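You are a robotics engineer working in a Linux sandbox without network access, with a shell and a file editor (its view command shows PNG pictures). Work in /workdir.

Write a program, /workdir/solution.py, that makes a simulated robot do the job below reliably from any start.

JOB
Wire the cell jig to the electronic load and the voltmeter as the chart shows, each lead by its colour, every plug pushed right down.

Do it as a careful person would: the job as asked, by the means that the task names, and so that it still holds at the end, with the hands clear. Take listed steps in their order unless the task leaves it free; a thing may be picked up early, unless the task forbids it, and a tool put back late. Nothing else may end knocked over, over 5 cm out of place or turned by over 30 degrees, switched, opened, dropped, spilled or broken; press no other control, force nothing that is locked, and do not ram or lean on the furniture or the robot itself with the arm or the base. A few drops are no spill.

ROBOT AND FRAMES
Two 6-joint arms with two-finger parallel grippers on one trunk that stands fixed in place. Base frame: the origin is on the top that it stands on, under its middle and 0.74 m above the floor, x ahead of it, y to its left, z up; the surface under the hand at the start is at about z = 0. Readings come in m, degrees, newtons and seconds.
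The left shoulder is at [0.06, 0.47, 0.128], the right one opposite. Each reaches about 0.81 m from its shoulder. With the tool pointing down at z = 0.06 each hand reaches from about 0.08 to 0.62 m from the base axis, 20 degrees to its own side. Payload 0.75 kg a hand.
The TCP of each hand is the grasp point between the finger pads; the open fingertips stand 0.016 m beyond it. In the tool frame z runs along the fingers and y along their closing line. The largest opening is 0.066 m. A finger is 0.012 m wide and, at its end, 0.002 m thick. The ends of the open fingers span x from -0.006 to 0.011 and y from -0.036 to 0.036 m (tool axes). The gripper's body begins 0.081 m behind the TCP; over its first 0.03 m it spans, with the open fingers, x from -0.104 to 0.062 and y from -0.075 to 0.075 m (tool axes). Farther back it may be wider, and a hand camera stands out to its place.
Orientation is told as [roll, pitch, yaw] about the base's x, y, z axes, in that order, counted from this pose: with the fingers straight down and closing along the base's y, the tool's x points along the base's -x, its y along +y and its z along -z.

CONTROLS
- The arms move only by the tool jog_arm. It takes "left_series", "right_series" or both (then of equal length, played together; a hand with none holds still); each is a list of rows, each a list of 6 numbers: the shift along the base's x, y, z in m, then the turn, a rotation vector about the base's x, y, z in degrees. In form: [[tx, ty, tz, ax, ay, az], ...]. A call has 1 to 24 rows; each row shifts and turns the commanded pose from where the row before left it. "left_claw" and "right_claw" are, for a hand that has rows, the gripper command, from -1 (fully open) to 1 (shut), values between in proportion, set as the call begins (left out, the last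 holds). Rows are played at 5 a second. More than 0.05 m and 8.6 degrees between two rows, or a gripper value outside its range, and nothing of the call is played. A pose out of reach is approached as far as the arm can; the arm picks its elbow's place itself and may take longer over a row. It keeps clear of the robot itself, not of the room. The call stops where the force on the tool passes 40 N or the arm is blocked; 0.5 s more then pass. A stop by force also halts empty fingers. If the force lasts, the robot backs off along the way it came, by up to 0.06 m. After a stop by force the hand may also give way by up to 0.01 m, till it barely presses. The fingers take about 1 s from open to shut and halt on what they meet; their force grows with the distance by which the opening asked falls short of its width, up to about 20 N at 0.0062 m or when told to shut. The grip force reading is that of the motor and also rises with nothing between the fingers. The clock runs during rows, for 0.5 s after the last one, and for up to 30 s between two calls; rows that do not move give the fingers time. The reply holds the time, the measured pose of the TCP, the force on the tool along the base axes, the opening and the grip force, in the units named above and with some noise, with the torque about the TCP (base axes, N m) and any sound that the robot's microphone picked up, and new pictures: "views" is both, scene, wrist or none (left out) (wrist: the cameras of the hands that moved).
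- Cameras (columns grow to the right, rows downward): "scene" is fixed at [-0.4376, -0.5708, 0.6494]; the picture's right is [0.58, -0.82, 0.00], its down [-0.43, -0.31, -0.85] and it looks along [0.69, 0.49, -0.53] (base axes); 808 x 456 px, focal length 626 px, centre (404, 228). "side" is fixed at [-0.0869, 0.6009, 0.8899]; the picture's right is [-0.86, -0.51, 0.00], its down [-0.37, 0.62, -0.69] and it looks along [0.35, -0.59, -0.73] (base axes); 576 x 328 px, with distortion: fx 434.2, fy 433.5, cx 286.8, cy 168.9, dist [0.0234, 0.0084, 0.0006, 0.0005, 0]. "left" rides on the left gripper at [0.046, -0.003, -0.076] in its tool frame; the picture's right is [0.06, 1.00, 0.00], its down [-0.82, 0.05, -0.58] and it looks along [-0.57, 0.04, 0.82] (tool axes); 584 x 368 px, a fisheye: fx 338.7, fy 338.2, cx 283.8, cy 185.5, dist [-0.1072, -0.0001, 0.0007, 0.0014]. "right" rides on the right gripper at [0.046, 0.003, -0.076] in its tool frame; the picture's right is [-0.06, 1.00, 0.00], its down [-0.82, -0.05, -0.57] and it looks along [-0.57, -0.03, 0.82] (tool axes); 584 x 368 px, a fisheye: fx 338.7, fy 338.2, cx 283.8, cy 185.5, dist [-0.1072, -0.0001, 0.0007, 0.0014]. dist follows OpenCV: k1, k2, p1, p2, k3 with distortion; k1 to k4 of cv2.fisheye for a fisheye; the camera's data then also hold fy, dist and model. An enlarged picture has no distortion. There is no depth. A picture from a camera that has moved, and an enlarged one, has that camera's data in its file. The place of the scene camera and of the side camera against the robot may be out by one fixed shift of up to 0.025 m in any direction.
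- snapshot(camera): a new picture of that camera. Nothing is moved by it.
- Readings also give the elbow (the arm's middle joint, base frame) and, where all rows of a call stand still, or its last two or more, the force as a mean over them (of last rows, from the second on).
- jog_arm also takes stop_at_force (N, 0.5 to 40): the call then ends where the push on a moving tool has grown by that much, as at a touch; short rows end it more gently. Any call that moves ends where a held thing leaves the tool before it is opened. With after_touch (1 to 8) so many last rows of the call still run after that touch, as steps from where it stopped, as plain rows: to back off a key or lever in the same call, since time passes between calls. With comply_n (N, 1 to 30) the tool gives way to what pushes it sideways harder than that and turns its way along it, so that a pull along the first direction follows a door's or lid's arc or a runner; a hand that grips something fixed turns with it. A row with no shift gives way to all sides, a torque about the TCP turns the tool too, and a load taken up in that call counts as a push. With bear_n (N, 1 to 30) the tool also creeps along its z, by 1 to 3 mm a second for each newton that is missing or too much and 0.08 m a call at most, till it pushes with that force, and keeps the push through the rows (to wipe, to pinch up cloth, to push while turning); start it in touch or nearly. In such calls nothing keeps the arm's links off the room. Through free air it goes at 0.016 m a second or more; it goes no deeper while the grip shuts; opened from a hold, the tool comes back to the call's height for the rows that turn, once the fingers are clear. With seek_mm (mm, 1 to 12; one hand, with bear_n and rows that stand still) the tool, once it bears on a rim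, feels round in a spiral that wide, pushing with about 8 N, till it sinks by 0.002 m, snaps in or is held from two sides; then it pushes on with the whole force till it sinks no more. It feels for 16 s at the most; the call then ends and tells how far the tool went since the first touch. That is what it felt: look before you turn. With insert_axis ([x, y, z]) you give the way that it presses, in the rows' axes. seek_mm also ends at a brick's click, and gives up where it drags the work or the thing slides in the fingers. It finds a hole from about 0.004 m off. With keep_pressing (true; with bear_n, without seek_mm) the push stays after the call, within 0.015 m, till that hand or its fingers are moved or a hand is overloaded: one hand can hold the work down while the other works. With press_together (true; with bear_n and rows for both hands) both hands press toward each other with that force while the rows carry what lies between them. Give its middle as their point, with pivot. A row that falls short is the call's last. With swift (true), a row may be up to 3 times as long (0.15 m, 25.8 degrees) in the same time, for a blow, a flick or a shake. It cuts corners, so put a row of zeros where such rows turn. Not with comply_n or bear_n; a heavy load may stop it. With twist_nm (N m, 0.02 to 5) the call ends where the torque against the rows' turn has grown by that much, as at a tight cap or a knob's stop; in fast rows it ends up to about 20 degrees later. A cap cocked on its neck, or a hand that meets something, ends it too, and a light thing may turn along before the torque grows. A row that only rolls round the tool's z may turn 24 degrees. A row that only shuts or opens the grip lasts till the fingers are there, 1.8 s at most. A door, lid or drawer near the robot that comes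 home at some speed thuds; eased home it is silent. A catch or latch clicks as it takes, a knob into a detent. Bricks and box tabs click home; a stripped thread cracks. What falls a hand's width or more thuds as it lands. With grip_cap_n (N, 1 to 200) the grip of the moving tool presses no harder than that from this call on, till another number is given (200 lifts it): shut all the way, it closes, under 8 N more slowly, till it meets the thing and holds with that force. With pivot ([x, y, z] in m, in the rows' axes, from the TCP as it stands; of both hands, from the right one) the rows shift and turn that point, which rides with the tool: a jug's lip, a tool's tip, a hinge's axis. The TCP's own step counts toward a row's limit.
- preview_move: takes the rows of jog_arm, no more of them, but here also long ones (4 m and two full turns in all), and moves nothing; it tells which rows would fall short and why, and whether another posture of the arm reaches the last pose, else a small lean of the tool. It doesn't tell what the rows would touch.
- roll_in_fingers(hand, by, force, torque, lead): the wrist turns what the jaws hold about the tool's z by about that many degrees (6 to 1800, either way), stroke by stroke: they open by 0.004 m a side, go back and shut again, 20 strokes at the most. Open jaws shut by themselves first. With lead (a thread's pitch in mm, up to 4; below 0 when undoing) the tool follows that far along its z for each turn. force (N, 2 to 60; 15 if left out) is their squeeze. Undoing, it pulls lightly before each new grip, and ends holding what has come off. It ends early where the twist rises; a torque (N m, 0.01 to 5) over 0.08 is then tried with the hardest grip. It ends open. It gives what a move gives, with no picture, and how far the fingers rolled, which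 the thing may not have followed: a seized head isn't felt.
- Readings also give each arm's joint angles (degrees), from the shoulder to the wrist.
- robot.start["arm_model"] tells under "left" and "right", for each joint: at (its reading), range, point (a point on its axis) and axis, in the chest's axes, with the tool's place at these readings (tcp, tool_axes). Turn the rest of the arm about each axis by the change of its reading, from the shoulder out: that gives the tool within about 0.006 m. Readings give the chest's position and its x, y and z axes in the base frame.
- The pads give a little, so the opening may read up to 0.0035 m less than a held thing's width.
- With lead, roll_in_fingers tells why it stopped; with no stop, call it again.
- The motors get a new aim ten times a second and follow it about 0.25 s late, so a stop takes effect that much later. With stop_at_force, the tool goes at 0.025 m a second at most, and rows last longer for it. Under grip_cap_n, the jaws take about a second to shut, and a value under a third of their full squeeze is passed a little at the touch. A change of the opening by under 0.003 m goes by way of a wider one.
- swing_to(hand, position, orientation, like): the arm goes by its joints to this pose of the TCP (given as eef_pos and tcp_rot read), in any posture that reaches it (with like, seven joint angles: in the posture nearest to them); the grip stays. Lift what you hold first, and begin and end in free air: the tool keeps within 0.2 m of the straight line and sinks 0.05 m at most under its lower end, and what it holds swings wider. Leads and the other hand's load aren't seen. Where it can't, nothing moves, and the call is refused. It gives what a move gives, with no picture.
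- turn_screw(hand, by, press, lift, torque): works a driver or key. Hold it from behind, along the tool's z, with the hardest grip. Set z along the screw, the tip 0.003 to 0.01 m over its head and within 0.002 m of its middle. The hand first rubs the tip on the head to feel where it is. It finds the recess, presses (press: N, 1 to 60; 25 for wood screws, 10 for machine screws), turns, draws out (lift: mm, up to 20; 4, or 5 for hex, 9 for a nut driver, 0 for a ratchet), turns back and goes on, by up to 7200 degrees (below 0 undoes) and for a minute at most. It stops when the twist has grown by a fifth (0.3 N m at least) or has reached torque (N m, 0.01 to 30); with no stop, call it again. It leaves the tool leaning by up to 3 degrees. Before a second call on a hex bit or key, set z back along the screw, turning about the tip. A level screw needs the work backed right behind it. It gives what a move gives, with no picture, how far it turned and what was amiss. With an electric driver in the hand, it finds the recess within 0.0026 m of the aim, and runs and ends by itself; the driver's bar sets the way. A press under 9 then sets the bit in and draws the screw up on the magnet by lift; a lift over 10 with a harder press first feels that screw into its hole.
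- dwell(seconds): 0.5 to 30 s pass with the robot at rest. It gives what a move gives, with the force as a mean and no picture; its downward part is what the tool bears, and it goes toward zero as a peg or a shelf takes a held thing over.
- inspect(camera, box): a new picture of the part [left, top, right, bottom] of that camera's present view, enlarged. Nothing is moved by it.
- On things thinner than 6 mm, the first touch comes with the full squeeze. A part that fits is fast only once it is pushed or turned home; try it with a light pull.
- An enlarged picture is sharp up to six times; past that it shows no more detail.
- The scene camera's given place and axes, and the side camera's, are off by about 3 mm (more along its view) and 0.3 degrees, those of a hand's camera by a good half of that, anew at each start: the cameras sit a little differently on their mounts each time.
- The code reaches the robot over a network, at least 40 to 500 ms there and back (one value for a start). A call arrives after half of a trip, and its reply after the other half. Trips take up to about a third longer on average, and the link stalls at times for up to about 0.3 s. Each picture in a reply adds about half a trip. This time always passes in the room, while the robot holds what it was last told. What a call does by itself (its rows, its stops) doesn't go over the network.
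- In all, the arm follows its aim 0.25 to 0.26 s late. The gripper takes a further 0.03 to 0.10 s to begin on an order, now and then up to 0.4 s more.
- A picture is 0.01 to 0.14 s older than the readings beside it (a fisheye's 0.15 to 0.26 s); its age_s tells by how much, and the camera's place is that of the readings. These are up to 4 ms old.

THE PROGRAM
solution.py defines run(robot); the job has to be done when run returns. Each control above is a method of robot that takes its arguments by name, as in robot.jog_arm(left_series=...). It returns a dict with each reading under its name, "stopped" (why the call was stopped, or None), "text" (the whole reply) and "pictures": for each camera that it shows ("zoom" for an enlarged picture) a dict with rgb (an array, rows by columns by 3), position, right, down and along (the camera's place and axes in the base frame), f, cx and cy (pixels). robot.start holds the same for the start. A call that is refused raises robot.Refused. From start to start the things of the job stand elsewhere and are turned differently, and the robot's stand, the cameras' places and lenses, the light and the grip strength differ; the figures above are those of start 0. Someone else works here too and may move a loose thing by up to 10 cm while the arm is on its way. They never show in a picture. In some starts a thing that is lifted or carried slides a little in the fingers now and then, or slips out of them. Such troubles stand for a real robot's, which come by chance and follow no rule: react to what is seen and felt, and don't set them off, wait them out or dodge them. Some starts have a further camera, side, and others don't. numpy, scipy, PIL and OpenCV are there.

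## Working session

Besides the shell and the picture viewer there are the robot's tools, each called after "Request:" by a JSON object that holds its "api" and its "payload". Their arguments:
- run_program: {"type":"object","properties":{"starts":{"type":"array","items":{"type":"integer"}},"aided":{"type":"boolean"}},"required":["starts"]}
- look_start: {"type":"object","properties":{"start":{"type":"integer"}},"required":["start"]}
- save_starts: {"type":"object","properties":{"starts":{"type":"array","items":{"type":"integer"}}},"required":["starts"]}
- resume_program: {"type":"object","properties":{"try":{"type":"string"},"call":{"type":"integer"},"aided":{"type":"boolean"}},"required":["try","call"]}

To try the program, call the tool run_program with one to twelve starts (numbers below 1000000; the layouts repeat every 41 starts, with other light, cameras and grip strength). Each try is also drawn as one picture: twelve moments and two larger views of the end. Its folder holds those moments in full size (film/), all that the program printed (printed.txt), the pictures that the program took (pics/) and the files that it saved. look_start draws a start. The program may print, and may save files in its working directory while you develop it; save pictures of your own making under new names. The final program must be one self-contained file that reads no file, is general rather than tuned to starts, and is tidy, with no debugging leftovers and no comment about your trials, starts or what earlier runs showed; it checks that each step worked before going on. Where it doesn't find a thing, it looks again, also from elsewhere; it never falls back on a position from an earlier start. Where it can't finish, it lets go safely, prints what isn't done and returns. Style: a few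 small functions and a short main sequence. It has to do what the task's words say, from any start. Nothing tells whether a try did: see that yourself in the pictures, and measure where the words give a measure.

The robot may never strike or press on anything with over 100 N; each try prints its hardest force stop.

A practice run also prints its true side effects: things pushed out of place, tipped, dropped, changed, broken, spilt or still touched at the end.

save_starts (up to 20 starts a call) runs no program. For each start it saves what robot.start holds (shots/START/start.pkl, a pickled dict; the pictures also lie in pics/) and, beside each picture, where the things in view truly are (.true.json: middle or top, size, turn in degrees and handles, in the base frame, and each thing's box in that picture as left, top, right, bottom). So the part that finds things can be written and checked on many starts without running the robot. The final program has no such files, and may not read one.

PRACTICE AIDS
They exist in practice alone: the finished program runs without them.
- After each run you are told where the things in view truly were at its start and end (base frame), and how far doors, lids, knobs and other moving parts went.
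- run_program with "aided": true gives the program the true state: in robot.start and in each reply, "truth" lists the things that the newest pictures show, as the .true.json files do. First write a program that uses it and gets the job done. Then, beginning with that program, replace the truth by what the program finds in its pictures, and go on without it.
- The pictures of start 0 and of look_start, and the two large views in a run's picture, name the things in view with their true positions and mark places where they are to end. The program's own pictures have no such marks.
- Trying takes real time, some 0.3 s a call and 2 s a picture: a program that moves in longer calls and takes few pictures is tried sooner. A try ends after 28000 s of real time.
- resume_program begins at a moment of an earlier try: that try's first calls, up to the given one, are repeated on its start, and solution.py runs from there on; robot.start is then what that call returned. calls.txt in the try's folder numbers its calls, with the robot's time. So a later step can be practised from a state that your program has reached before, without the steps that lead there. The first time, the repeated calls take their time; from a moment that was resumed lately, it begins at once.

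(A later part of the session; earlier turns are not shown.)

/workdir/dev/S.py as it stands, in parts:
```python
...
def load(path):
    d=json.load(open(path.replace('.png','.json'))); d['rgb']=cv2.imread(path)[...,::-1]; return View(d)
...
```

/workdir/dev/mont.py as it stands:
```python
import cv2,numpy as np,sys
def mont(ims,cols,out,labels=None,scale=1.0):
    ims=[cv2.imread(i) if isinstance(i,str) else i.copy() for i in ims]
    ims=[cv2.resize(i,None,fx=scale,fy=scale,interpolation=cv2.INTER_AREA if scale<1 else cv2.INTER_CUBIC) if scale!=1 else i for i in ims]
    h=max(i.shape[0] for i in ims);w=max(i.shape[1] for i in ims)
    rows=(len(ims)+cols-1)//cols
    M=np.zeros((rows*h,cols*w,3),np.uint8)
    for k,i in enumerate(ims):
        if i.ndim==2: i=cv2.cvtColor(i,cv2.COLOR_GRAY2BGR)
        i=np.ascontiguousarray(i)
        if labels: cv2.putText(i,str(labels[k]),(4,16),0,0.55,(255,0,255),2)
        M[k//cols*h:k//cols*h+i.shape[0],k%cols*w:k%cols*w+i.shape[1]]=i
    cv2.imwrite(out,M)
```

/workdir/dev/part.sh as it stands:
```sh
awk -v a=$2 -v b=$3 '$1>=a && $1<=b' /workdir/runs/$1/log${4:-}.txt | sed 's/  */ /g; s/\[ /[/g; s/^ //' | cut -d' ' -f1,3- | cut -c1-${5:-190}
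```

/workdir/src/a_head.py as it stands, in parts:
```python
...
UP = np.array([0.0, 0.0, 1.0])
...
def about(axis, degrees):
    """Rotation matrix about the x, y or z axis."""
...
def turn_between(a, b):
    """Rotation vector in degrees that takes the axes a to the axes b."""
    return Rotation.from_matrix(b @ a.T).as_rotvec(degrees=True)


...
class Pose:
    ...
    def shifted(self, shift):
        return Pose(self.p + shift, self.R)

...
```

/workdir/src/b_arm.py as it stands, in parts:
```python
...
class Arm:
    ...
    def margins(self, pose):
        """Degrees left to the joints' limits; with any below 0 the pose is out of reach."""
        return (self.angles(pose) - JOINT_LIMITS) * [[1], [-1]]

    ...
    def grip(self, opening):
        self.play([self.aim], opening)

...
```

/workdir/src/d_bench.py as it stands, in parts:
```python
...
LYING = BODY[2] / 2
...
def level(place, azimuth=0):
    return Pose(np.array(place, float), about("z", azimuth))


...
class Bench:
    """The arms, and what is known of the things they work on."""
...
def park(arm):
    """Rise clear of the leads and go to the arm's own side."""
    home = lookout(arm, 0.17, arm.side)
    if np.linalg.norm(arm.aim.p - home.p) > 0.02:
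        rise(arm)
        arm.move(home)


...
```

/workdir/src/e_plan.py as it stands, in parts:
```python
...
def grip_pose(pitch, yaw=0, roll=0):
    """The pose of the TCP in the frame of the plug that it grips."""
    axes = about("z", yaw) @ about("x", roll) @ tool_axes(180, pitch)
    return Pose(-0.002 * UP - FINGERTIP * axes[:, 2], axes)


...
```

```bash
cd /workdir && cat src/f_work.py src/z_dev.py; cat build.py; cat dev/ed.py; cat dev/brief.sh; cat part.sh
```

```text
# ---------------------------------------------------------------- handling

GRIP_OPENING = 0.028
TOUCH = 8.5  # N: an upward force that is more than the joints' friction
STIFFNESS = 2000  # N/m with which the tool follows its aim
CAMERA = np.array([0.046, 0, -0.076])  # in the tool frame
PIN_LENGTH = TIP - BODY[0] / 2


def holding(arm):
    return 0.0105 < arm.width < 0.0145


def sight_lying(arm, box, colour, plug, span):
    """Measure a plug on the bench. Its roll is left out: the fingers will square it."""
    plug = track(arm.look(box), PlugShape, colour, plug, span)
    note("   lying q%.2f" % plug.q, mm(plug.p), angles(plug), "fingertip at", mm(plug.to_local(arm.pose.to_base([0, 0, FINGERTIP]))), "F", arm.force, true_plug(colour, plug.p))  #dev
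    return Pose(plug.p, about("z", heading(plug.R[:, 0])) @ about("y", -np.degrees(np.arcsin(plug.R[2, 0]))))


def sight_held(arm, view, colour, grip, settled=False):
    """Measure the plug in the fingers; gives the pose of the TCP in the plug's frame.

    Clutter behind the pin spoils the measure, so a settled grip is kept unless the plug has plainly slid.
    """
    if not holding(arm):
        raise Setback(f"the {colour} plug is not in the fingers")
    last = arm.pose @ grip.inverse()
    plug, agreement = fit(view, HeldShape, colour, last, (0.7, 1, 0.03, 0.1, 0.1, 1) if settled else (0.7, 2, 3, 0.1, 5, 2))
    slid, better = max((fit(view, HeldShape, colour, Pose(last.p, last.R @ about("y", pitch)), (5, 2, 3, 0.1, 8, 2))
                        for pitch in (0, -8, 8)), key=lambda item: item[1])
    if better > agreement + (0.12 if settled else 0.03):
        plug, agreement = slid, better
    note_fit(view, HeldShape, plug, 0, agreement)  #dev
    if agreement < 0.12:
        raise Setback(f"the {colour} plug sits badly in the fingers")
    grip = plug.inverse() @ arm.pose
    grip.q = agreement  #dev
    return grip


def choose_grip(bench, arm, plug):
    cost, style = best_grip(bench, arm, plug)
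    note(" pick", arm.name, "cost %.1f" % cost, style)  #dev
    if cost > 30:
        raise Setback("there is no room to grip the plug")
    return style


def pick_up(bench, arm, colour, plug):
    """Close in on a lying plug, measuring it at each stage, and lift it. Gives the grip and its pitch."""
    style = choose_grip(bench, arm, plug)
    bring(bench, arm, above(arm, plug @ grip_pose(*style), 0.1), opening=FULL_OPENING)
    resting, plug = plug.p[2], sight_lying(arm, WIDE, colour, plug, 0.06)
    style = choose_grip(bench, arm, plug.shifted(np.clip(resting - plug.p[2], -0.012, 0.012) * UP))
    bench.doubts.update([(arm, style), (arm, style[0] in STEEP)])
    grip = grip_pose(*style)
    if abs(arm.angles(plug @ grip) - arm.joints).max() > 60:
        arm.move(above(arm, plug @ grip, 0.08))
        plug = sight_lying(arm, WIDE, colour, plug, 0.03)
    for height, opening in ((0.045, 0.04), (0.016, GRIP_OPENING)):
        arm.steer(above(arm, plug @ grip, height), opening=opening)
        plug = sight_lying(arm, NEAR, colour, plug, 0.02)
    touches = 0
    for _ in range(4):
        arm.steer(plug @ grip, step=0.008)
        if arm.force[2] > TOUCH:
            note("  touched", arm.force)  #dev
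            touches += 1
            arm.steer(arm.pose.shifted((0.002 + (arm.force[2] - 4) / STIFFNESS) * UP))
        plug = sight_lying(arm, NEAR, colour, plug, 0.015)
        miss = plug.to_local(arm.pose.to_base(FINGERTIP * UP)) - grip.to_base(FINGERTIP * UP)
        if np.all(np.abs(miss) < [0.003, 0.005, 0.002 + 0.0015 * touches]):
            break
    if np.any(np.abs(miss) > [0.006, 0.008, 0.007]):
        raise Setback(f"the fingers did not get round the {colour} plug")
    arm.grip(0)
    note("  closed w %.1f miss" % (arm.width * 1000), mm(miss))  #dev
    if not holding(arm):
        raise Setback(f"no clean grip on the {colour} plug")
    bench.loose[colour] = [other for other in bench.loose[colour] if np.linalg.norm(other.p - plug.p) > 0.08]
    arm.move(arm.aim.shifted(0.025 * UP), above(arm, arm.aim, 0.09), step=0.02)
    grip = sight_held(arm, arm.look(HELD), colour, grip_pose(style[0]).shifted(miss * [1, 0, 1]))
    note("  held", show_grip(grip))  #dev
    return grip, style[0]


def show_grip(grip): return "q%.2f tip" % grip.q + mm(grip.to_base(FINGERTIP * UP)) + " " + angles(Pose(0, grip.R @ tool_axes(180, 126).T))  #dev
def lay_down(bench, arm, socket, grip):
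    """Lay the held plug on a free part of the bench."""
    spot = best_spot(bench, arm, socket, grip)
    note(" lay down at", mm(spot.p), angles(spot))  #dev
    rise(arm, 0.11)
    arm.move(above(arm, spot @ grip, 0.08), above(arm, spot @ grip, 0.025))
    arm.steer((spot @ grip).shifted(0.003 * UP), step=0.008)
    bench.loose[socket.colour].append(spot)


class Insertion:
    """Steers a held plug into a socket by the hand camera."""

    def __init__(self, bench, arm, socket, grip, azimuth):
        self.bench, self.arm, self.socket, self.grip, self.azimuth = bench, arm, socket, grip, azimuth
        self.ring = level(socket.place)

    @property
    def tip(self):
        """The place of the pin's tip in the frame of the ring."""
        return self.ring.to_local((self.arm.pose @ self.grip.inverse()).to_base([TIP, 0, 0]))

    @property
    def entered(self):
        return self.tip[2] < -0.0035 and np.hypot(*self.tip[:2]) < 0.008

    def goal(self, height, back=0.0):
        return upright(self.ring, self.azimuth, height, back) @ self.grip

    def glide(self, height, short=0.0):
        """The pose at that height in which the camera sees the tip so far short of the hole."""
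        down, _, back = unit([TIP, 0, 0] - self.grip.to_base(CAMERA))
        return self.goal(height, short - height * back / max(down, 0.28))

    def measure(self, span=0.0, box=HELD, settled=True):
        """Look at plug and ring. Once settled, their attitudes are taken as known."""
        view = self.arm.look(box)
        self.grip = sight_held(self.arm, view, self.socket.colour, self.grip, settled)
        self.ring = track(view, RingShape, self.socket.colour, self.ring, span,
                          slack=(8, 8, 8, 0.3, 0.3, 1) if settled else None, least=0.3 if settled else 0.5)
        plug = self.arm.pose @ self.grip.inverse(); A = upright(self.ring, self.azimuth, 0).R @ about("y", -90) @ about("z", 180)  #dev
        note("   ins q%.2f" % self.ring.q, "tip", mm(self.ring.R @ self.tip @ A), "tilt", np.degrees(plug.R[:, 0] @ A)[:2], "held", show_grip(self.grip), "F", self.arm.force, true_plug(self.socket.colour, plug.p))  #dev

    def find_ring(self):
        """Carry the plug to where the ring comes into view; where it does not, look from farther off."""
        for height, span in ((0.045, 0.055), (0.07, 0.07), (0.1, 0.12)):
            bring(self.bench, self.arm, self.glide(height, short=-0.7 * height))
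            with suppress(Setback):
                self.measure(span, WIDE, settled=False)
                self.socket.box.pose = self.socket.box.pose.shifted((self.ring.p - self.socket.place) * [1, 1, 0])
                return
            if not holding(self.arm):
                break
        raise Setback(f"could not line the plug up with {self.socket}")

    def line_up(self):
        """Bring the tip to just over the hole."""
        self.find_ring()
        self.arm.steer(self.glide(0.012, short=0.016))
        self.measure(0.03, settled=False)
        for height in (0.008, 0.004, 0.003, 0.003):
            self.arm.steer(self.goal(height), step=0.012)
            self.measure(0.015)
            if np.hypot(*self.tip[:2]) < 0.002 and self.tip[2] < 0.006:
                return

    def enter(self):
        """Lower the pin. Where it lands beside the hole, slide it there under a light push, or feel for it."""
        self.arm.steer(self.goal(-0.004), step=0.004)
        for _ in range(8):
            self.measure()
            if self.entered:
                return
            sink = 0.005 if self.tip[2] < -0.0012 else np.clip((TOUCH - self.arm.force[2]) / STIFFNESS, -0.003, 0.003)
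            self.arm.steer(self.goal(min(self.tip[2], 0.001) - sink), step=0.002)
        self.arm.seek(-self.ring.R[:, 2], force=10)
        self.measure()

    def push(self):
        """Push until the plug will go no farther, then take the push off. Tells whether it is home."""
        arm, down = self.arm, -self.ring.R[:, 2]
        trail, snapped = arm.aim.p - arm.pose.p, False
        with suppress(Setback):
            for _ in range(11):
                arm.move(arm.aim.shifted(0.004 * down), step=0.0025)
                pressed = (arm.aim.p - arm.pose.p - trail) @ down
                snapped |= "snap" in arm.heard
                if pressed > 0.022 or arm.force[2] > (20 if snapped else 28):
                    break
            note("  pushed", mm(pressed), arm.force, snapped)  #dev
            arm.move(arm.aim.shifted(-(pressed + 0.003) * down), step=0.008)
        with suppress(Setback):
            self.measure()
        return self.tip[2] + PIN_LENGTH < (0.005 if snapped else 0.0007)

    def regrip(self):
        """Take the standing plug by the middle of its body again."""
        height = self.tip[2]
        self.arm.grip(GRIP_OPENING)
        self.grip = self.grip.shifted(-0.002 * UP - self.grip.to_base(FINGERTIP * UP))
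        self.arm.steer(self.goal(height), step=0.004)
        self.arm.grip(0)

    def seat(self):
        """Set the pin into the hole and push the plug right down."""
        for _ in range(5):
            with suppress(Setback):
              try:  #dev
                if self.entered:
                    note("  retry: regrip")  #dev
                    self.regrip()
                else:
                    self.line_up()
                    self.enter()
                if self.entered and self.push():
                    return
              except Setback as setback: note("  retry:", setback)  #dev
            if not self.entered:
                self.arm.move(self.arm.aim.shifted(0.025 * UP))
                if not holding(self.arm):
                    break
        raise Setback(f"the plug did not go home in {self.socket}")

    def leave(self):
        self.arm.grip(GRIP_OPENING)
        self.arm.steer(self.goal(0.005, 0.025))
        self.arm.move(self.goal(0.06, 0.07), step=0.025)


def plug_in(bench, colour):
    """Take one end of a lead to its socket, or at least to where it can be gripped for that."""
    arm, plug, socket = next_job(bench, colour)
    grip = insertion = None
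    try:
        grip, pitch = pick_up(bench, arm, colour, plug)
        cost, azimuth = best_approach(bench, arm, socket, grip)
        easiest = min(best_approach(bench, each, socket, grip_pose(126))[0] for each in bench.arms)
        note(" insert", socket, "cost %.1f az %d easiest %.1f" % (cost, azimuth, easiest))  #dev
        if pitch in STEEP or not cost < easiest + DETOUR:
            bench.doubts[arm, pitch in STEEP] -= 1
            raise Setback(f"the {colour} plug has to be laid down and gripped anew")
        bench.doubts[arm, socket, round(azimuth / 30)] += 1
        insertion = Insertion(bench, arm, socket, grip, azimuth)
        insertion.seat()
        socket.plugged = True
        bench.doubts.clear()
        note("DONE", socket)  #dev
    finally:
        if insertion and insertion.entered:
            insertion.leave()
        else:
            with suppress(Setback):
                if grip and holding(arm):
                    lay_down(bench, arm, socket, grip)
            arm.grip(GRIP_OPENING)
        rise(arm)


def working_order(bench):
    """The arm that reaches farthest across the jig goes before the neighbouring plug is in its way."""
    return ["black", "blue"] + (["yellow", "red"] if bench.boxes[1].pose.p[1] < 0 else ["red", "yellow"])


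def attempt(step, *arguments):
    """Run a step and tell whether it worked."""
    try:
        step(*arguments)
        return True
    except Setback as setback:
        note("SETBACK", setback); return False  #dev
        print(f"Setback: {setback}.")
        return False


def run(robot):
    bench = Bench(robot)
    for arm in sorted(bench.arms, key=lambda arm: -abs(arm.pose.p[1])):
        attempt(park, arm)
    if any(attempt(find_boxes, bench, bench.boxes) for _ in range(3)):
        for colour in working_order(bench) * 3:
            for _ in range(6):
                if _STATE["setbacks"] >= 8: break  #dev
                if bench.free(colour):
                    attempt(plug_in, bench, colour)
    for arm in bench.arms:
        attempt(park, arm)
    for socket in bench.sockets:
        if not socket.plugged:
            print(f"Not done: {socket} has no plug.")
import json as _json, time as _time
np.set_printoptions(precision=1, suppress=True, linewidth=250)
_LOG = {}
_STATE = dict(setbacks=0, calls=0, t=0.0, truth=[])
def _file(name):
    if name not in _LOG: _LOG[name] = open(name, "w")
    return _LOG[name]
def note(*a, level=1):
    s = " ".join(str(x) for x in a); _STATE["setbacks"] += s.startswith("SETBACK")
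    print("%4d %6.1f %s" % (_STATE["calls"], _STATE["t"], s), file=_file("log2.txt"), flush=True)
    if level == 1: print("%4d %6.1f %s" % (_STATE["calls"], _STATE["t"], s), file=_file("log.txt"), flush=True)
def mm(v): return "[" + " ".join("%.1f" % (1000 * x) for x in np.ravel(v)) + "]"
def angles(pose): return "ypr[%.0f %.1f %.1f]" % tuple(Rotation.from_matrix(pose.R).as_euler("ZYX", degrees=True))
def note_move(arm, r, n):
    odd = r["stopped"] or r.get("heard") or abs(arm.angles(arm.pose) - arm.joints).max() > 20 or "short" in r["text"]
    note("    mv", arm.name[0], n, mm(arm.pose.p), "trail", mm(arm.pose.p - arm.aim.p), "F", arm.force, "w %.1f" % (1000 * arm.width), "q", arm.joints.round().astype(int), *(["!!", r["stopped"], r.get("heard"), [l for l in r["text"].split("\n") if "short" in l]] if odd else []), level=1 if odd else 2)
    print(_json.dumps(dict(n=_STATE["calls"], arm=arm.name, aim=arm.angles(arm.aim).tolist(), q=arm.angles(arm.pose).tolist(), F=arm.force.tolist(), M=r[arm.name + "_moment"])), file=_file("moves.jsonl"), flush=True)
def note_look(arm): pass
def note_fit(view, shape, pose, contrast, agreement):
    print(_json.dumps(dict(n=_STATE["calls"], eye=view.eye.p.tolist(), shape=shape.__name__, p=pose.p.tolist(), R=pose.R.tolist(), c=float(contrast), q=float(agreement))), file=_file("fits.jsonl"), flush=True)
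def true_plug(colour, near):
    T = [t for t in _STATE["truth"] if t["name"] == colour + " banana plug"]
    if not T: return ""
    t = min(T, key=lambda t: np.linalg.norm(np.subtract(t["centre"], near)))
    return "TRUE %s tilt %s" % (t["centre"], t.get("tilt"))
class _Spy:
    def __init__(s, robot): s._r = robot; s.start = robot.start; s.Refused = robot.Refused
    def __getattr__(s, name):
        def call(**k):
            r = getattr(s._r, name)(**k); _STATE["calls"] += 1; _STATE["t"] = r.get("t", _STATE["t"])
            if r.get("truth"): _STATE["truth"] = r["truth"]
            return r
        return call
_run = run
def run(robot):
    t0 = _time.time()
    try: _run(_Spy(robot))
    finally: note("END wall %.0f cpu %.0f" % (_time.time() - t0, _time.process_time()))
import glob,sys
final=len(sys.argv)>1 and sys.argv[1]=='final'
s=''.join(open(f).read() for f in sorted(glob.glob('/workdir/src/[a-y]_*.py')))
if final: s=''.join(l for l in s.splitlines(True) if not l.rstrip().endswith('#dev'))
else:
    for x in sys.argv[1:]: s+='\n\n'+open(x).read()
    s+='\n\n'+open('/workdir/src/z_dev.py').read()
open('/workdir/solution.py','w').write(s); compile(s,'solution.py','exec'); print(s.count('\n'),'lines')
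def edit(name,*pairs):
    import glob
    p=glob.glob(f'/workdir/src/{name}_*.py')[0]; s=open(p).read()
    for pr in pairs:
        if len(pr)==2:
            assert s.count(pr[0])==1,(s.count(pr[0]),pr[0]); s=s.replace(*pr)
        else:
            assert s.count(pr[0])==1,(s.count(pr[0]),pr[0]); a=s.index(pr[0]); b=s.index(pr[1],a+1) if pr[1] else len(s); s=s[:a]+pr[2]+s[b:]
    open(p,'w').write(s)
for d in /workdir/runs/$1_start*; do echo "== $(basename $d)"; grep -E "${2:-SETBACK|END|!! stop|short|DONE|retry|seek|lay down|touched}" $d/log.txt | sed 's/  */ /g; s/^ //; s/ (the readings.*//; s/the \([a-z]*\) socket of the/\1/; s/stopped in row . ([a-z]* hand): //; s/; the commanded pose is now the measured one//; s/it sank and bears again, or is held from two sides/sank/; s/the [a-z]* tool went since the first touch: //' | cut -d' ' -f1,3- | cut -c1-${3:-200}; donecat: part.sh: No such file or directory
```

```bash
cd /workdir && ls; ls dev; cat dev/part.sh; cat dev/show.py; ls runs | tail -30; ls runs/016_start15
```

```text
build.py
dev
pics
runs
shots
solution.py
src
start0
S.py
bank
bank.py
base0.py
bench.py
brief.sh
c_old.py
cal1.py
cam.py
ed.py
fit0.py
fit1.py
lib1.py
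lying.py
mont.py
part.sh
show.py
stats.py
t1.py
t10.py
t11.py
t2.py
t3.py
t4.py
t5.py
t6.py
t7.py
t8.py
t9.py
truth.py
v
vis0.py
worst.py
x1.py
zoom.py
awk -v a=$2 -v b=$3 '$1>=a && $1<=b' /workdir/runs/$1/log${4:-}.txt | sed 's/  */ /g; s/\[ /[/g; s/^ //' | cut -d' ' -f1,3- | cut -c1-${5:-190}
import sys
from S import *
from mont import mont
scale=0.6; cols=4; ims=[]; ns=[]
for a in sys.argv[1:]:
    if 'start' in a: run=a; F=fits(run); P=pics(run)
    elif a[0]=='s': scale=float(a[1:])
    elif a[0]=='c': cols=int(a[1:])
    else:
        lo,hi=(a.split('-')*2)[:2]
        for n in sorted(k for k in P if int(lo)<=k<=int(hi)):
            v=load(P[n]); im=v.rgb[...,::-1].astype(np.uint8).copy()
            for f in F:
                if f['n']==n: draw(im,v,globals()[f['shape']],Pose(np.array(f['p']),np.array(f['R'])))
            ims.append(im); ns.append(n)
mont(ims,min(cols,len(ims)),'/workdir/dev/v/a.png',ns,scale)
010_start6
010_start7
011_start1
011_start6
011_start7
011_start8
012_start6
013_start6
014_start1
014_start6
014_start7
014_start8
015_start0
015_start14
015_start2
015_start3
015_start4
015_start7
016_start11
016_start15
016_start23
016_start26
016_start27
016_start31
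016_start38
016_start39
016_start41
016_start43
016_start55
016_start9
calls.txt
film
film.png
fits.jsonl
log.txt
log2.txt
moves.jsonl
pics
printed.txt
solution.py
```

```bash
cd /workdir && sh dev/part.sh 016_start15 245 300 2 230 | head -70
```

```text
245 mv r 3 [281.4 144.6 63.9] trail [-3.2 0.3 14.1] F [-3.3 -3.9 12.9] w 13.0 q [83 53 54 -60 59 89]
246 mv r 3 [282.1 144.7 59.4] trail [-2.6 0.4 13.6] F [-4.5 -13.7 13.4] w 13.0 q [83 53 54 -60 58 90] !! None snap []
247 mv r 3 [282.4 144.9 59.3] trail [-2.4 0.6 17.5] F [-6.7 -7.1 16.7] w 13.0 q [83 53 54 -61 58 90]
248 mv r 3 [282.5 145.2 59.1] trail [-2.5 1.0 21.3] F [-7.4 -12.9 19. ] w 13.0 q [83 53 54 -61 58 90]
249 mv r 3 [282.5 145.2 59.0] trail [-2.6 1.0 25.2] F [-8.3 -12.9 20.6] w 13.0 q [83 53 55 -62 58 91]
249 pushed [25.6] [-8.3 -12.9 20.6] True
250 mv r 5 [283.3 144.8 59.3] trail [-0.9 0.3 -3.1] F [-0.1 -2.6 1.3] w 13.0 q [83 53 54 -60 58 89]
251 track ring red 0.57 [289.3 146.7 36.7] ypr[0 -1.7 -0.5] moved [-0.6 -0.1 0.3]
251 ins q0.57 tip [2.1 -0.0 -17.1] tilt [0.8 -0.7] held q0.30 tip[0.9 0.0 -5.5] ypr[-1 -0.4 0.0] F [-0.1 -2.6 1.3] TRUE [0.301, 0.142, 0.046] tilt 2
251 DONE the red socket of the jig
252 mv r 1 [283.7 142.9 57.3] trail [-0.5 -1.6 -5.1] F [-0.3 1.4 1.2] w 27.8 q [83 53 54 -59 58 89]
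253 mv r 4 [258.3 134.9 63.3] trail [0.6 -0.8 -20.2] F [1.6 20.1 -4.8] w 27.8 q [85 50 58 -58 61 90]
254 mv r 4 [214.2 121.2 118.7] trail [0.5 0.3 -16.7] F [0. 18. -2.3] w 27.8 q [90 43 62 -58 67 89]
255 mv r 2 [214.2 120.6 149.5] trail [0.5 -0.3 -20.5] F [0.2 -0.3 -6. ] w 27.8 q [90 41 58 -56 70 84]
256 mv r 14 [203.8 -327.6 342.7] trail [3.8 2.4 2.7] F [4.7 4.3 4.8] w 27.8 q [38 -20 89 8 120 42]
257 mv l 3 [158.1 331.8 345.9] trail [3.9 1.8 5.9] F [4.4 -3.7 6.2] w 66.0 q [-47 -28 94 -7 119 -50]
258 plugs red [111.2 365.1 7.0] 151
258 option the red socket of the load left 0.8 0.8
258 pick left cost 0.0 (126, 0, 0)
259 mv l 7 [122.2 364.8 124.3] trail [2.8 4.3 6.4] F [0. -1.4 3.9] w 66.0 q [-44 -17 136 -9 96 -13]
260 track plug red 0.86 [111.5 359.9 5.2] ypr[149 0.5 -1.6] moved [0.3 -5.2 -1.7]
260 lying q0.86 [111.5 359.9 5.2] ypr[149 0.5 -1.6] fingertip at [2.5 -11.8 104.8] F [0. -1.4 3.9] TRUE [0.109, 0.35, 0.007] tilt 90
260 pick left cost 0.0 (126, 0, 0)
261 mv l 6 [122.6 360.2 100.5] trail [5.3 9.5 44.7] F [1.6 -0.7 4.1] w 39.8 q [-45 -14 138 -9 90 -13] !! None None ["left hand out of reach, approached as far as the arm can: row 3 (row 3: the arm would meet the robot's body; shor
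262 mv l 1 [122.2 360.6 100.1] trail [-0.4 0.4 -0.4] F [0.7 0.2 3.8] w 27.8 q [-45 -14 138 -9 90 -12]
263 mv l 3 [120.7 363.4 166.9] trail [-1.9 3.2 -3.1] F [0.2 0. -6.2] w 27.8 q [-45 -20 130 -10 105 -15]
263 SETBACK the left arm did not get where it was sent
264 mv l 6 [140.0 330.9 336.1] trail [-1.2 0.9 -3.9] F [0.6 0.7 -4. ] w 66.0 q [-52 -30 97 -7 118 -55]
265 plugs red [111.9 365.7 7.0] 151
265 option the red socket of the load left 2.4 2.4
265 pick left cost 1.7 (126, -8, 0)
266 mv l 7 [118.6 360.4 118.7] trail [-0.8 0.4 0.8] F [0.4 -0.3 4.4] w 66.0 q [-50 -16 136 -7 95 -11]
267 track plug red 0.86 [113.2 360.4 6.1] ypr[149 0.4 -2.1] moved [1.2 -5.3 -0.8]
267 lying q0.86 [113.2 360.4 6.1] ypr[149 0.4 -2.1] fingertip at [4.5 -7.2 99.0] F [0.4 -0.3 4.4] TRUE [0.109, 0.35, 0.007] tilt 90
267 pick left cost 1.7 (126, -8, 0)
268 mv l 5 [119.0 358.9 100.6] trail [-2.5 4.9 38.8] F [0.9 -1.2 4.2] w 39.8 q [-50 -13 138 -7 90 -10] !! None None ["left hand out of reach, approached as far as the arm can: row 2 (row 2: the arm would meet the robot's body; sho
269 track plug red 0.83 [113.2 359.6 6.4] ypr[149 0.0 -1.4] moved [-0.0 -0.7 0.3]
269 lying q0.83 [113.2 359.6 6.4] ypr[149 0.0 -1.4] fingertip at [4.2 -5.0 80.5] F [0.9 -1.2 4.2] TRUE [0.109, 0.35, 0.007] tilt 90
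270 mv l 6 [118.8 358.4 99.8] trail [-2.2 4.5 65.9] F [0.5 -0.2 3.7] w 27.8 q [-51 -13 138 -7 90 -10] !! None None ["left hand out of reach, approached as far as the arm can: row 1 (row 1: the arm would meet the robot's body; shor
271 mv l 1 [118.7 358.4 99.7] trail [-0.1 0.0 -0.1] F [0.7 -0.2 4.3] w 27.8 q [-51 -13 138 -7 90 -10]
272 mv l 3 [116.7 361.2 164.6] trail [-2.1 2.8 -5.4] F [0.9 0.5 -5.5] w 27.8 q [-51 -19 130 -8 105 -12]
272 SETBACK the left arm did not get where it was sent
273 mv l 7 [142.2 327.6 334.8] trail [0.3 -2.4 -5.2] F [0.9 -0.7 -5.5] w 66.0 q [-52 -29 97 -8 118 -55]
274 plugs red [111.9 365.8 7.0] 151
274 option the red socket of the load left 4.0 4.0
274 pick left cost 3.2 (126, 0, -7)
275 mv l 7 [119.9 359.9 117.3] trail [0.5 0.1 -0.5] F [0.7 -0.2 4.1] w 66.0 q [-50 -14 136 -7 95 -22]
276 track plug red 0.87 [113.1 360.3 6.1] ypr[149 0.7 -1.6] moved [1.2 -5.5 -0.9]
276 lying q0.87 [113.1 360.3 6.1] ypr[149 0.7 -1.6] fingertip at [2.8 -6.9 97.4] F [0.7 -0.2 4.1] TRUE [0.109, 0.35, 0.007] tilt 90
276 pick left cost 3.2 (126, 0, -7)
277 mv l 5 [119.4 357.8 97.0] trail [-0.6 3.9 33.6] F [0.9 -1.3 4.3] w 39.8 q [-51 -12 138 -7 90 -21] !! None None ["left hand out of reach, approached as far as the arm can: row 2 (row 2: the arm would meet the robot's body; shor
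278 track plug red 0.84 [113.6 359.4 6.5] ypr[149 -0.0 -1.3] moved [0.5 -0.9 0.4]
278 lying q0.84 [113.6 359.4 6.5] ypr[149 -0.0 -1.3] fingertip at [3.5 -4.4 76.5] F [0.9 -1.3 4.3] TRUE [0.109, 0.35, 0.007] tilt 90
279 mv l 6 [119.5 357.6 96.4] trail [-1.4 4.0 62.0] F [0.5 -0.6 4. ] w 27.8 q [-51 -12 138 -7 90 -21] !! None None ["left hand out of reach, approached as far as the arm can: row 1 (row 1: the arm would meet the robot's body; shor
280 mv l 1 [119.4 357.7 96.4] trail [-0.1 0.1 0.0] F [0.1 0.2 4.1] w 27.8 q [-51 -12 138 -7 90 -21]
281 mv l 3 [117.9 360.4 164.7] trail [-1.6 2.8 -5.3] F [1.1 0.1 -5.4] w 27.8 q [-51 -18 130 -7 106 -23]
281 SETBACK the left arm did not get where it was sent
282 mv l 6 [143.0 327.4 335.3] trail [1.1 -2.6 -4.7] F [0.9 -0.2 -4.6] w 66.0 q [-52 -29 97 -7 118 -55]
283 plugs red [112.2 365.6 6.9] 151
283 option the red socket of the load left 6.0 6.0
283 pick left cost 4.8 (121, 0, 0)
284 mv l 7 [117.9 360.9 118.7] trail [-1.5 -0.6 0.0] F [-0.1 -1.4 4.3] w 66.0 q [-48 -20 138 -9 92 -16]
285 track plug red 0.85 [112.3 360.0 4.8] ypr[149 0.5 -1.7] moved [0.1 -5.5 -2.2]
285 lying q0.85 [112.3 360.0 4.8] ypr[149 0.5 -1.7] fingertip at [3.6 -6.2 99.8] F [-0.1 -1.4 4.3] TRUE [0.109, 0.35, 0.007] tilt 90
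285 pick left cost 4.8 (121, 0, 0)
286 mv l 5 [119.8 358.8 101.3] trail [-1.4 2.5 39.4] F [0.5 -0.5 3. ] w 39.8 q [-47 -18 140 -9 88 -15] !! None None ["left hand out of reach, approached as far as the arm can: row 2 (row 2: the arm would meet the robot's body; sho
287 track plug red 0.83 [112.2 359.5 5.0] ypr[149 -0.2 -1.5] moved [-0.1 -0.5 0.2]
287 lying q0.83 [112.2 359.5 5.0] ypr[149 -0.2 -1.5] fingertip at [2.1 -4.8 81.6] F [0.5 -0.5 3. ] TRUE [0.109, 0.35, 0.007] tilt 90
288 mv l 6 [119.4 359.1 100.8] trail [-0.7 3.7 67.3] F [0.3 -1.2 4.1] w 27.8 q [-47 -18 140 -9 88 -15] !! None None ["left hand out of reach, approached as far as the arm can: row 1 (row 1: the arm would meet the robot's body; sho
289 mv l 1 [119.3 359.2 100.7] trail [-0.1 0.1 -0.1] F [-0.3 -1. 2.8] w 27.8 q [-47 -18 140 -9 88 -15]
```

```bash
cd /workdir && sh dev/part.sh 016_start15 261 261 2 1000; grep -E "pick|plugs|option" runs/016_start15/log.txt | cut -c1-120; grep "!! None None" runs/016_start15/log.txt | cut -c1-140
```

```text
261 mv l 6 [122.6 360.2 100.5] trail [5.3 9.5 44.7] F [1.6 -0.7 4.1] w 39.8 q [-45 -14 138 -9 90 -13] !! None None ["left hand out of reach, approached as far as the arm can: row 3 (row 3: the arm would meet the robot's body; short by 0.012 m and 0.0 degrees)"]
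  30   43.3 plugs black [255.1 -105.5 7.0] -86 [230.7 331.8 7.0] 93
  30   43.3   option the black socket of the load left 2.2 5.6
  30   43.3   option the black socket of the jig right 2.9 4.5
  30   43.3  pick right cost 2.7 (126, 16, 7)
  33   50.4  pick right cost 1.2 (126, 8, 7)
  78  103.0 plugs black [229.3 324.7 7.0] 98
  78  103.0   option the black socket of the load left 2.4 2.4
  78  103.0  pick left cost 2.1 (126, -16, -14)
  80  108.2  pick left cost 4.8 (126, -24, -14)
 121  158.4 plugs blue [173.8 280.4 7.0] 87 [154.9 -161.1 7.0] -90
 121  158.4   option the blue socket of the jig left 0.3 0.6
 121  158.4   option the blue socket of the voltmeter right 0.2 1.3
 121  158.4  pick left cost 0.0 (126, 0, 0)
 124  164.7  pick left cost 0.0 (126, 0, 0)
 170  223.6 plugs blue [148.5 -167.1 7.0] -129
 170  223.6   option the blue socket of the voltmeter right 0.3 0.3
 170  223.6  pick right cost 0.1 (126, 0, 0)
 172  226.7  pick right cost 0.0 (126, 0, 0)
 217  280.6 plugs red [132.8 -69.5 7.0] -92 [124.2 373.7 7.0] 93
 217  280.6   option the red socket of the load left 0.8 2.3
 217  280.6   option the red socket of the jig right 0.5 1.0
 217  280.6  pick right cost 0.2 (126, -8, 0)
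 220  285.6  pick right cost 0.3 (126, 0, -7)
 258  333.5 plugs red [111.2 365.1 7.0] 151
 258  333.5   option the red socket of the load left 0.8 0.8
 258  333.5  pick left cost 0.0 (126, 0, 0)
 260  336.3  pick left cost 0.0 (126, 0, 0)
 265  342.1 plugs red [111.9 365.7 7.0] 151
 265  342.1   option the red socket of the load left 2.4 2.4
 265  342.1  pick left cost 1.7 (126, -8, 0)
 267  344.9  pick left cost 1.7 (126, -8, 0)
 274  351.8 plugs red [111.9 365.8 7.0] 151
 274  351.8   option the red socket of the load left 4.0 4.0
 274  351.8  pick left cost 3.2 (126, 0, -7)
 276  354.6  pick left cost 3.2 (126, 0, -7)
 283  361.8 plugs red [112.2 365.6 6.9] 151
 283  361.8   option the red socket of the load left 6.0 6.0
 283  361.8  pick left cost 4.8 (121, 0, 0)
 285  364.6  pick left cost 4.8 (121, 0, 0)
 292  371.3 plugs red [111.8 365.5 6.9] 151
 292  371.3   option the red socket of the load left 6.0 6.0
 292  371.3  pick left cost 6.0 (100, 0, -7)
 294  374.1  pick left cost 5.6 (100, 0, -7)
 304  385.4 plugs yellow [70.6 297.0 7.0] 92 [90.4 -144.7 7.0] -86
 304  385.4   option the yellow socket of the jig left 6.0 6.5
 304  385.4   option the yellow socket of the voltmeter right 0.6 5.0
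 304  385.4  pick right cost 0.4 (126, -8, 0)
 306  389.6  pick right cost 0.7 (121, -8, -7)
 344  436.0 plugs yellow [98.2 174.2 7.0] 126
 344  436.0   option the yellow socket of the jig left 0.5 0.5
 344  436.0  pick left cost 0.0 (126, 0, 0)
 346  439.2  pick left cost 0.0 (126, 0, 0)
 382  481.8 plugs red [111.7 365.6 7.0] 151
 382  481.8   option the red socket of the load left 0.8 0.8
 382  481.8  pick left cost 0.0 (126, 0, 0)
 384  484.5  pick left cost 0.0 (126, 0, 0)
 389  490.2 plugs red [112.0 365.4 7.0] 151
 389  490.2   option the red socket of the load left 2.4 2.4
 389  490.2  pick left cost 1.7 (126, -8, 0)
 391  493.0  pick left cost 1.7 (126, -8, 0)
 398  500.4 plugs red [112.1 365.6 7.0] 151
 398  500.4   option the red socket of the load left 4.0 4.0
 398  500.4  pick left cost 3.2 (126, 0, -7)
 400  503.3  pick left cost 3.2 (126, 0, -7)
 261  337.9     mv l 6 [122.6 360.2 100.5] trail [5.3 9.5 44.7] F [ 1.6 -0.7  4.1] w 39.8 q [-45 -14 138  -9  90 -13] !! None None ["left ha
 268  346.3     mv l 5 [119.0 358.9 100.6] trail [-2.5 4.9 38.8] F [ 0.9 -1.2  4.2] w 39.8 q [-50 -13 138  -7  90 -10] !! None None ["left h
 270  347.5     mv l 6 [118.8 358.4 99.8] trail [-2.2 4.5 65.9] F [ 0.5 -0.2  3.7] w 27.8 q [-51 -13 138  -7  90 -10] !! None None ["left ha
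 277  356.0     mv l 5 [119.4 357.8 97.0] trail [-0.6 3.9 33.6] F [ 0.9 -1.3  4.3] w 39.8 q [-51 -12 138  -7  90 -21] !! None None ["left ha
 279  357.7     mv l 6 [119.5 357.6 96.4] trail [-1.4 4.0 62.0] F [ 0.5 -0.6  4. ] w 27.8 q [-51 -12 138  -7  90 -21] !! None None ["left ha
 286  366.0     mv l 5 [119.8 358.8 101.3] trail [-1.4 2.5 39.4] F [ 0.5 -0.5  3. ] w 39.8 q [-47 -18 140  -9  88 -15] !! None None ["left h
 288  367.2     mv l 6 [119.4 359.1 100.8] trail [-0.7 3.7 67.3] F [ 0.3 -1.2  4.1] w 27.8 q [-47 -18 140  -9  88 -15] !! None None ["left h
 295  375.6     mv l 5 [115.7 361.2 98.4] trail [-0.4 5.1 36.4] F [1.3 0.7 3.8] w 39.8 q [-63 -32 146   0  79 -34] !! None None ["left hand 
 297  377.3     mv l 6 [115.6 361.4 98.2] trail [-2.5 4.4 65.3] F [0.1 0.  3.1] w 27.8 q [-63 -32 146   0  79 -34] !! None None ["left hand 
 385  485.9     mv l 5 [120.8 358.8 101.2] trail [1.6 3.0 40.5] F [0.7 1.1 4.4] w 39.8 q [-46 -14 138 -10  90 -14] !! None None ["left hand 
 392  494.4     mv l 5 [119.3 357.9 101.7] trail [-2.0 2.7 39.3] F [ 0.9 -1.2  4.8] w 39.8 q [-50 -13 138  -7  90 -10] !! None None ["left h
 394  496.1     mv l 6 [119.3 357.9 99.7] trail [-1.6 4.0 65.8] F [ 1.1 -1.2  3.7] w 27.8 q [-50 -13 138  -7  90 -10] !! None None ["left ha
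 401  504.8     mv l 5 [120.9 357.1 96.4] trail [0.5 2.1 32.1] F [ 0.3 -1.2  4.8] w 39.8 q [-51 -11 137  -7  90 -21] !! None None ["left han
 403  506.0     mv l 6 [120.8 357.3 96.3] trail [-0.3 4.0 61.9] F [-0.5 -0.2  3.7] w 27.8 q [-51 -11 137  -7  90 -21] !! None None ["left ha
```

View /workdir/runs/016_start15/film.png

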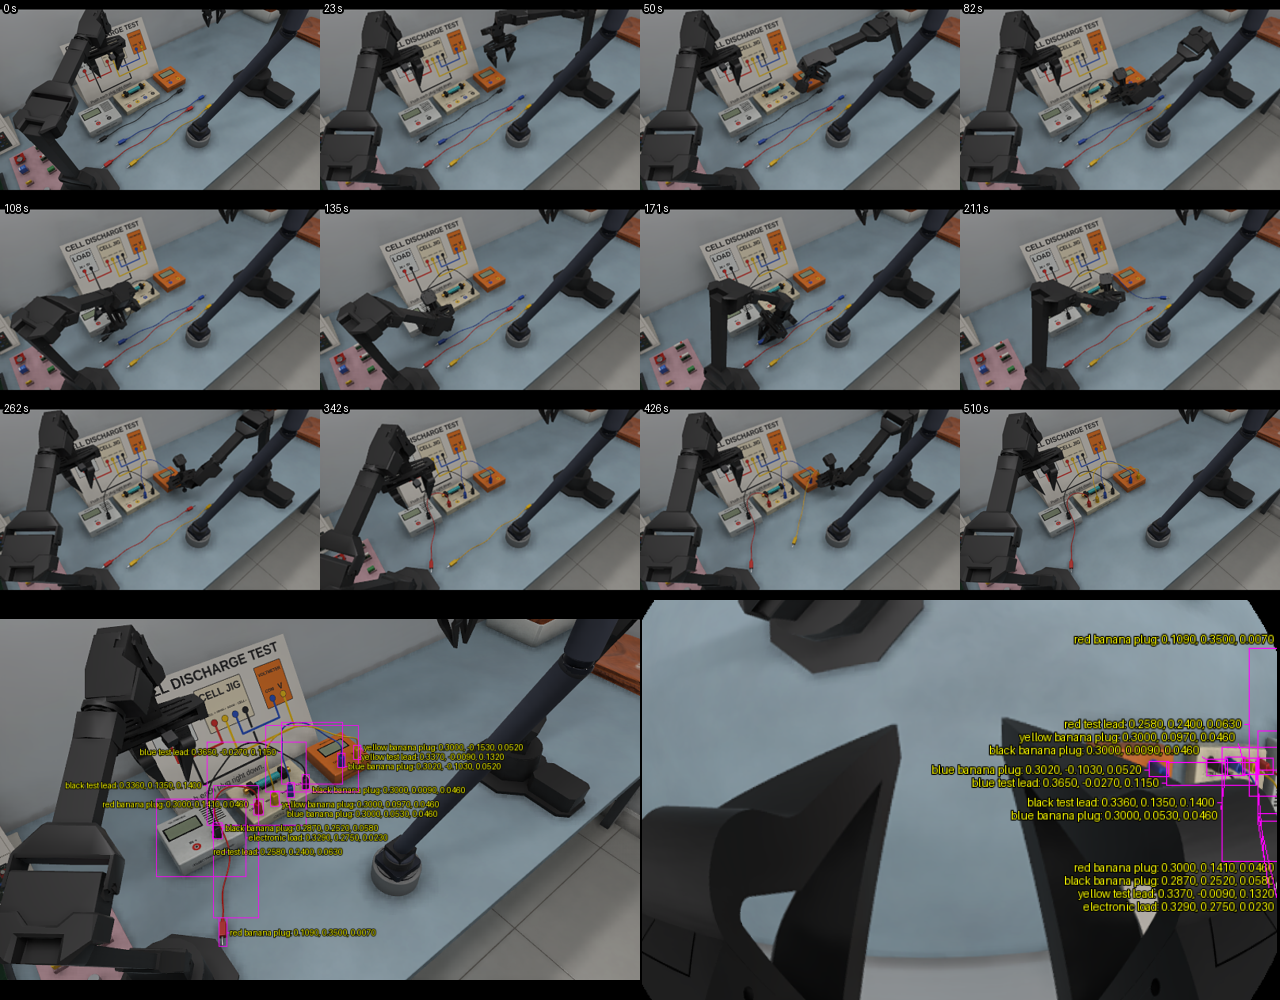

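```bash
cd /workdir && cat > dev/x2.py <<'EOF'
def run(robot):
    import re, json
    bench = Bench(robot)
    out=[]
    for arm in bench.arms[:1]:
        park(arm)
        first=True
        for hd in (90, 150):
          for x in (0.0, 0.03, 0.06, 0.09, 0.12, 0.15, 0.18):
            line=[]
            for y in (0.0, 0.04, 0.07, 0.1, 0.13, 0.28, 0.3, 0.32, 0.34, 0.36, 0.38, 0.40, 0.43):
                plug = level([x, arm.side*y, LYING], arm.side*hd)
                g = plug @ grip_pose(110)
                poses = [g.shifted(h*UP) for h in (0.14, 0.1, 0.07, 0.04, 0.02, 0.0)]
                rows = [np.r_[b.p - a.p, turn_between(a.R, b.R)].tolist() for a, b in itertools.pairwise([arm.aim]+poses)]
                try:
                    r = robot.preview_move(**{arm.name+"_series": rows})
                except robot.Refused as e:
                    print("refused", e); continue
                if first: print({k:v for k,v in r.items() if k not in("pictures","truth")}); first=False
                out.append((arm.name, hd, x, y, float(arm.margins(g).min()), r["text"]))
    json.dump(out, open("prev.json","w"))
EOF
python build.py dev/x2.py
```

```text
1103 lines
```

Request:
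{"api": "run_program", "payload": {"starts": [15], "aided": true}}

```text
start 15: the program ran to its end; ended at 33 s after 183 calls; force stops 0; side effects: none; picture: runs/017_start15/film.png
truly, at the start (base frame, m): red test lead middle [0.135, 0.137, 0.003]; red banana plug middle [0.123, 0.36, 0.007], turned -89.0 degrees; red banana plug middle [0.134, -0.087, 0.007], turned -104.0 degrees; black test lead middle [0.244, 0.097, 0.003]; black banana plug middle [0.236, 0.32, 0.007], turned -95.0 degrees; black banana plug middle [0.252, -0.127, 0.007], turned -96.0 degrees; yellow test lead middle [0.078, 0.059, 0.003]; yellow banana plug middle [0.067, 0.282, 0.007], turned -94.0 degrees; yellow banana plug middle [0.089, -0.165, 0.007], turned -95.0 degrees; blue test lead middle [0.164, 0.043, 0.003]; blue banana plug middle [0.175, 0.266, 0.007], turned -100.0 degrees; blue banana plug middle [0.152, -0.18, 0.007], turned -100.0 degrees; electronic load middle [0.329, 0.275, 0.023], turned -93.0 degrees; cell test jig middle [0.342, 0.075, 0.029], turned -90.0 degrees; wiring chart middle [0.524, 0.075, 0.133], turned -90.0 degrees; bench voltmeter middle [0.343, -0.129, 0.02], turned -92.0 degrees
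truly, at the end (base frame, m): red test lead middle [0.135, 0.137, 0.003]; red banana plug middle [0.123, 0.36, 0.007], turned -89.0 degrees; red banana plug middle [0.134, -0.087, 0.007], turned -104.0 degrees; black test lead middle [0.244, 0.097, 0.003]; black banana plug middle [0.236, 0.32, 0.007], turned -95.0 degrees; black banana plug middle [0.252, -0.127, 0.007], turned -96.0 degrees; yellow test lead middle [0.078, 0.059, 0.003]; yellow banana plug middle [0.067, 0.282, 0.007], turned -94.0 degrees; yellow banana plug middle [0.089, -0.165, 0.007], turned -95.0 degrees; blue test lead middle [0.164, 0.043, 0.003]; blue banana plug middle [0.175, 0.266, 0.007], turned -100.0 degrees; blue banana plug middle [0.152, -0.18, 0.007], turned -100.0 degrees; electronic load middle [0.329, 0.275, 0.023], turned -93.0 degrees; cell sensing card middle [0.283, 0.533, 0.026], turned -90.0 degrees; green terminal plug middle [0.225, 0.533, 0.019], turned -90.0 degrees; bench voltmeter middle [0.343, -0.129, 0.02], turned -92.0 degrees
{'stopped': None, 'text': "left hand would fall short: row 1, 2, 3, 4, 5, 6 (row 1: the arm would meet the robot's body; short by 0.068 m and 14.0 degrees; no clear posture reaches the last pose from here)", 'left hand would fall short': "row 1, 2, 3, 4, 5, 6 (row 1: the arm would meet the robot's body; short by 0.068 m and 14.0 degrees; no clear posture reaches the last pose from here)"}
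```

```bash
cd /workdir && python - <<'EOF'
import json,re,itertools
o=json.load(open('runs/017_start15/prev.json'))
print([x[-1] for x in o if 'short' not in x[-1]][:1])
for (hd,x),g in itertools.groupby(o,key=lambda r:(r[1],r[2])):
    g=list(g)
    if x==0: print('hd',hd,' '.join('%7.2f'%r[3] for r in g))
    s=[]
    for r in g:
        m=re.search(r'short: row (\d).*?\(row \d: ([^;]*);',r[5])
        s.append('%7s'%((m.group(1)+('B' if 'body' in m.group(2) else m.group(2)[:5]) if m else '.')+('!' if r[4]<0 else '')))
    print('%5.2f'%x,' '.join(s))
print(set(re.search(r'\(row \d: ([^;]*);',r[5]).group(1) for r in o if 'short:' in r[5]))
EOF
```

```text
['every row is in reach']
hd 90    0.00    0.04    0.07    0.10    0.13    0.28    0.30    0.32    0.34    0.36    0.38    0.40    0.43
 0.00      1B      1B      1B      2B      2B       .       .       .       .      3B      3B      3B     2B!
 0.03      1B      1B      1B      6B      4B       .       .       .       .      3B      3B      3B     2B!
 0.06      3B      2B      3B       .       .       .       .       .       .      3B      3B      3B     2B!
 0.09      5B      5B      6B       .       .       .       .       .       .      3B      3B      3B     2B!
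 0.12       .       .       .       .       .       .       .       .       .      5B      3B      3B     2B!
 0.15       .       .       .       .       .       .       .       .       .       .      3B      3B      3B
 0.18       .       .       .       .       .       .       .       .       .       .      4B      3B      3B
hd 150    0.00    0.04    0.07    0.10    0.13    0.28    0.30    0.32    0.34    0.36    0.38    0.40    0.43
 0.00      1B      1B      2B      4B       .       .       .      4B      3B      3B     3B!     2B!     1B!
 0.03      3B      2B      4B      6B       .       .       .      4B      3B      3B     2B!     2B!     1B!
 0.06      5B      4B      5B       .       .       .       .      6B      3B      3B     2B!     2B!     1B!
 0.09       .       .       .       .       .       .       .      6B      3B      3B      3B      2B     2B!
 0.12       .       .       .       .       .       .       .       .      6B      3B      3B      3B      3B
 0.15       .       .       .       .       .       .       .       .       .       .      3B      3B      3B
 0.18       .       .       .       .       .       .       .       .       .       .       .       .      3B
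{"the arm would meet the robot's body"}
```

```bash
cd /workdir && cat > dev/x2.py <<'EOF'
def run(robot):
    bench = Bench(robot)
    arm = bench.arms[0]
    park(arm)
    def ok(g):
        poses = [g.shifted(h*UP) for h in (0.1, 0.0)]
        rows = [np.r_[b.p - a.p, turn_between(a.R, b.R)].tolist() for a, b in itertools.pairwise([arm.aim]+poses)]
        return "body" not in robot.preview_move(**{arm.name+"_series": rows})["text"]
    f=open("out.txt","w")
    for opening in (0.066, 0.028):
        arm.grip(opening)
        for name,c,azs in (("base",arm.shoulder*[1,1,0],(-112,-90,-67,-45,-22,0)),("trunk",np.zeros(3),(0,45,90,))):
          for rel in (0, 90):
            for z in (LYING, 0.05):
              res=[]
              for az in azs:
                lo,hi=0.03,0.2
                for _ in range(7):
                    r=(lo+hi)/2
                    p=c+about("z",az)@[r,0,z]
                    hd=(az+180-rel) if name=="base" else (az+rel)
                    if ok(level(p,hd)@grip_pose(110)): hi=r
                    else: lo=r
                res.append(round(hi*1000))
              print(opening,name,"rel",rel,"z",z,res,file=f,flush=True)
EOF
python build.py dev/x2.py
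```

```text
1106 lines
```

Request:
{"api": "run_program", "payload": {"starts": [15], "aided": true}}

```text
start 15: the program ran to its end; ended at 92 s after 507 calls; force stops 0; side effects: none; picture: runs/018_start15/film.png
truly, at the start (base frame, m): red test lead middle [0.135, 0.137, 0.003]; red banana plug middle [0.123, 0.36, 0.007], turned -89.0 degrees; red banana plug middle [0.134, -0.087, 0.007], turned -104.0 degrees; black test lead middle [0.244, 0.097, 0.003]; black banana plug middle [0.236, 0.32, 0.007], turned -95.0 degrees; black banana plug middle [0.252, -0.127, 0.007], turned -96.0 degrees; yellow test lead middle [0.078, 0.059, 0.003]; yellow banana plug middle [0.067, 0.282, 0.007], turned -94.0 degrees; yellow banana plug middle [0.089, -0.165, 0.007], turned -95.0 degrees; blue test lead middle [0.164, 0.043, 0.003]; blue banana plug middle [0.175, 0.266, 0.007], turned -100.0 degrees; blue banana plug middle [0.152, -0.18, 0.007], turned -100.0 degrees; electronic load middle [0.329, 0.275, 0.023], turned -93.0 degrees; cell test jig middle [0.342, 0.075, 0.029], turned -90.0 degrees; wiring chart middle [0.524, 0.075, 0.133], turned -90.0 degrees; bench voltmeter middle [0.343, -0.129, 0.02], turned -92.0 degrees
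truly, at the end (base frame, m): red test lead middle [0.135, 0.137, 0.003]; red banana plug middle [0.123, 0.36, 0.007], turned -89.0 degrees; red banana plug middle [0.134, -0.087, 0.007], turned -104.0 degrees; black test lead middle [0.244, 0.097, 0.003]; black banana plug middle [0.236, 0.32, 0.007], turned -95.0 degrees; black banana plug middle [0.252, -0.127, 0.007], turned -96.0 degrees; yellow test lead middle [0.078, 0.059, 0.003]; yellow banana plug middle [0.067, 0.282, 0.007], turned -94.0 degrees; yellow banana plug middle [0.089, -0.165, 0.007], turned -95.0 degrees; blue test lead middle [0.164, 0.043, 0.003]; blue banana plug middle [0.175, 0.266, 0.007], turned -100.0 degrees; blue banana plug middle [0.152, -0.18, 0.007], turned -100.0 degrees; electronic load middle [0.329, 0.275, 0.023], turned -93.0 degrees; cell sensing card middle [0.283, 0.533, 0.026], turned -90.0 degrees; green terminal plug middle [0.225, 0.533, 0.019], turned -90.0 degrees; bench voltmeter middle [0.343, -0.129, 0.02], turned -92.0 degrees
```

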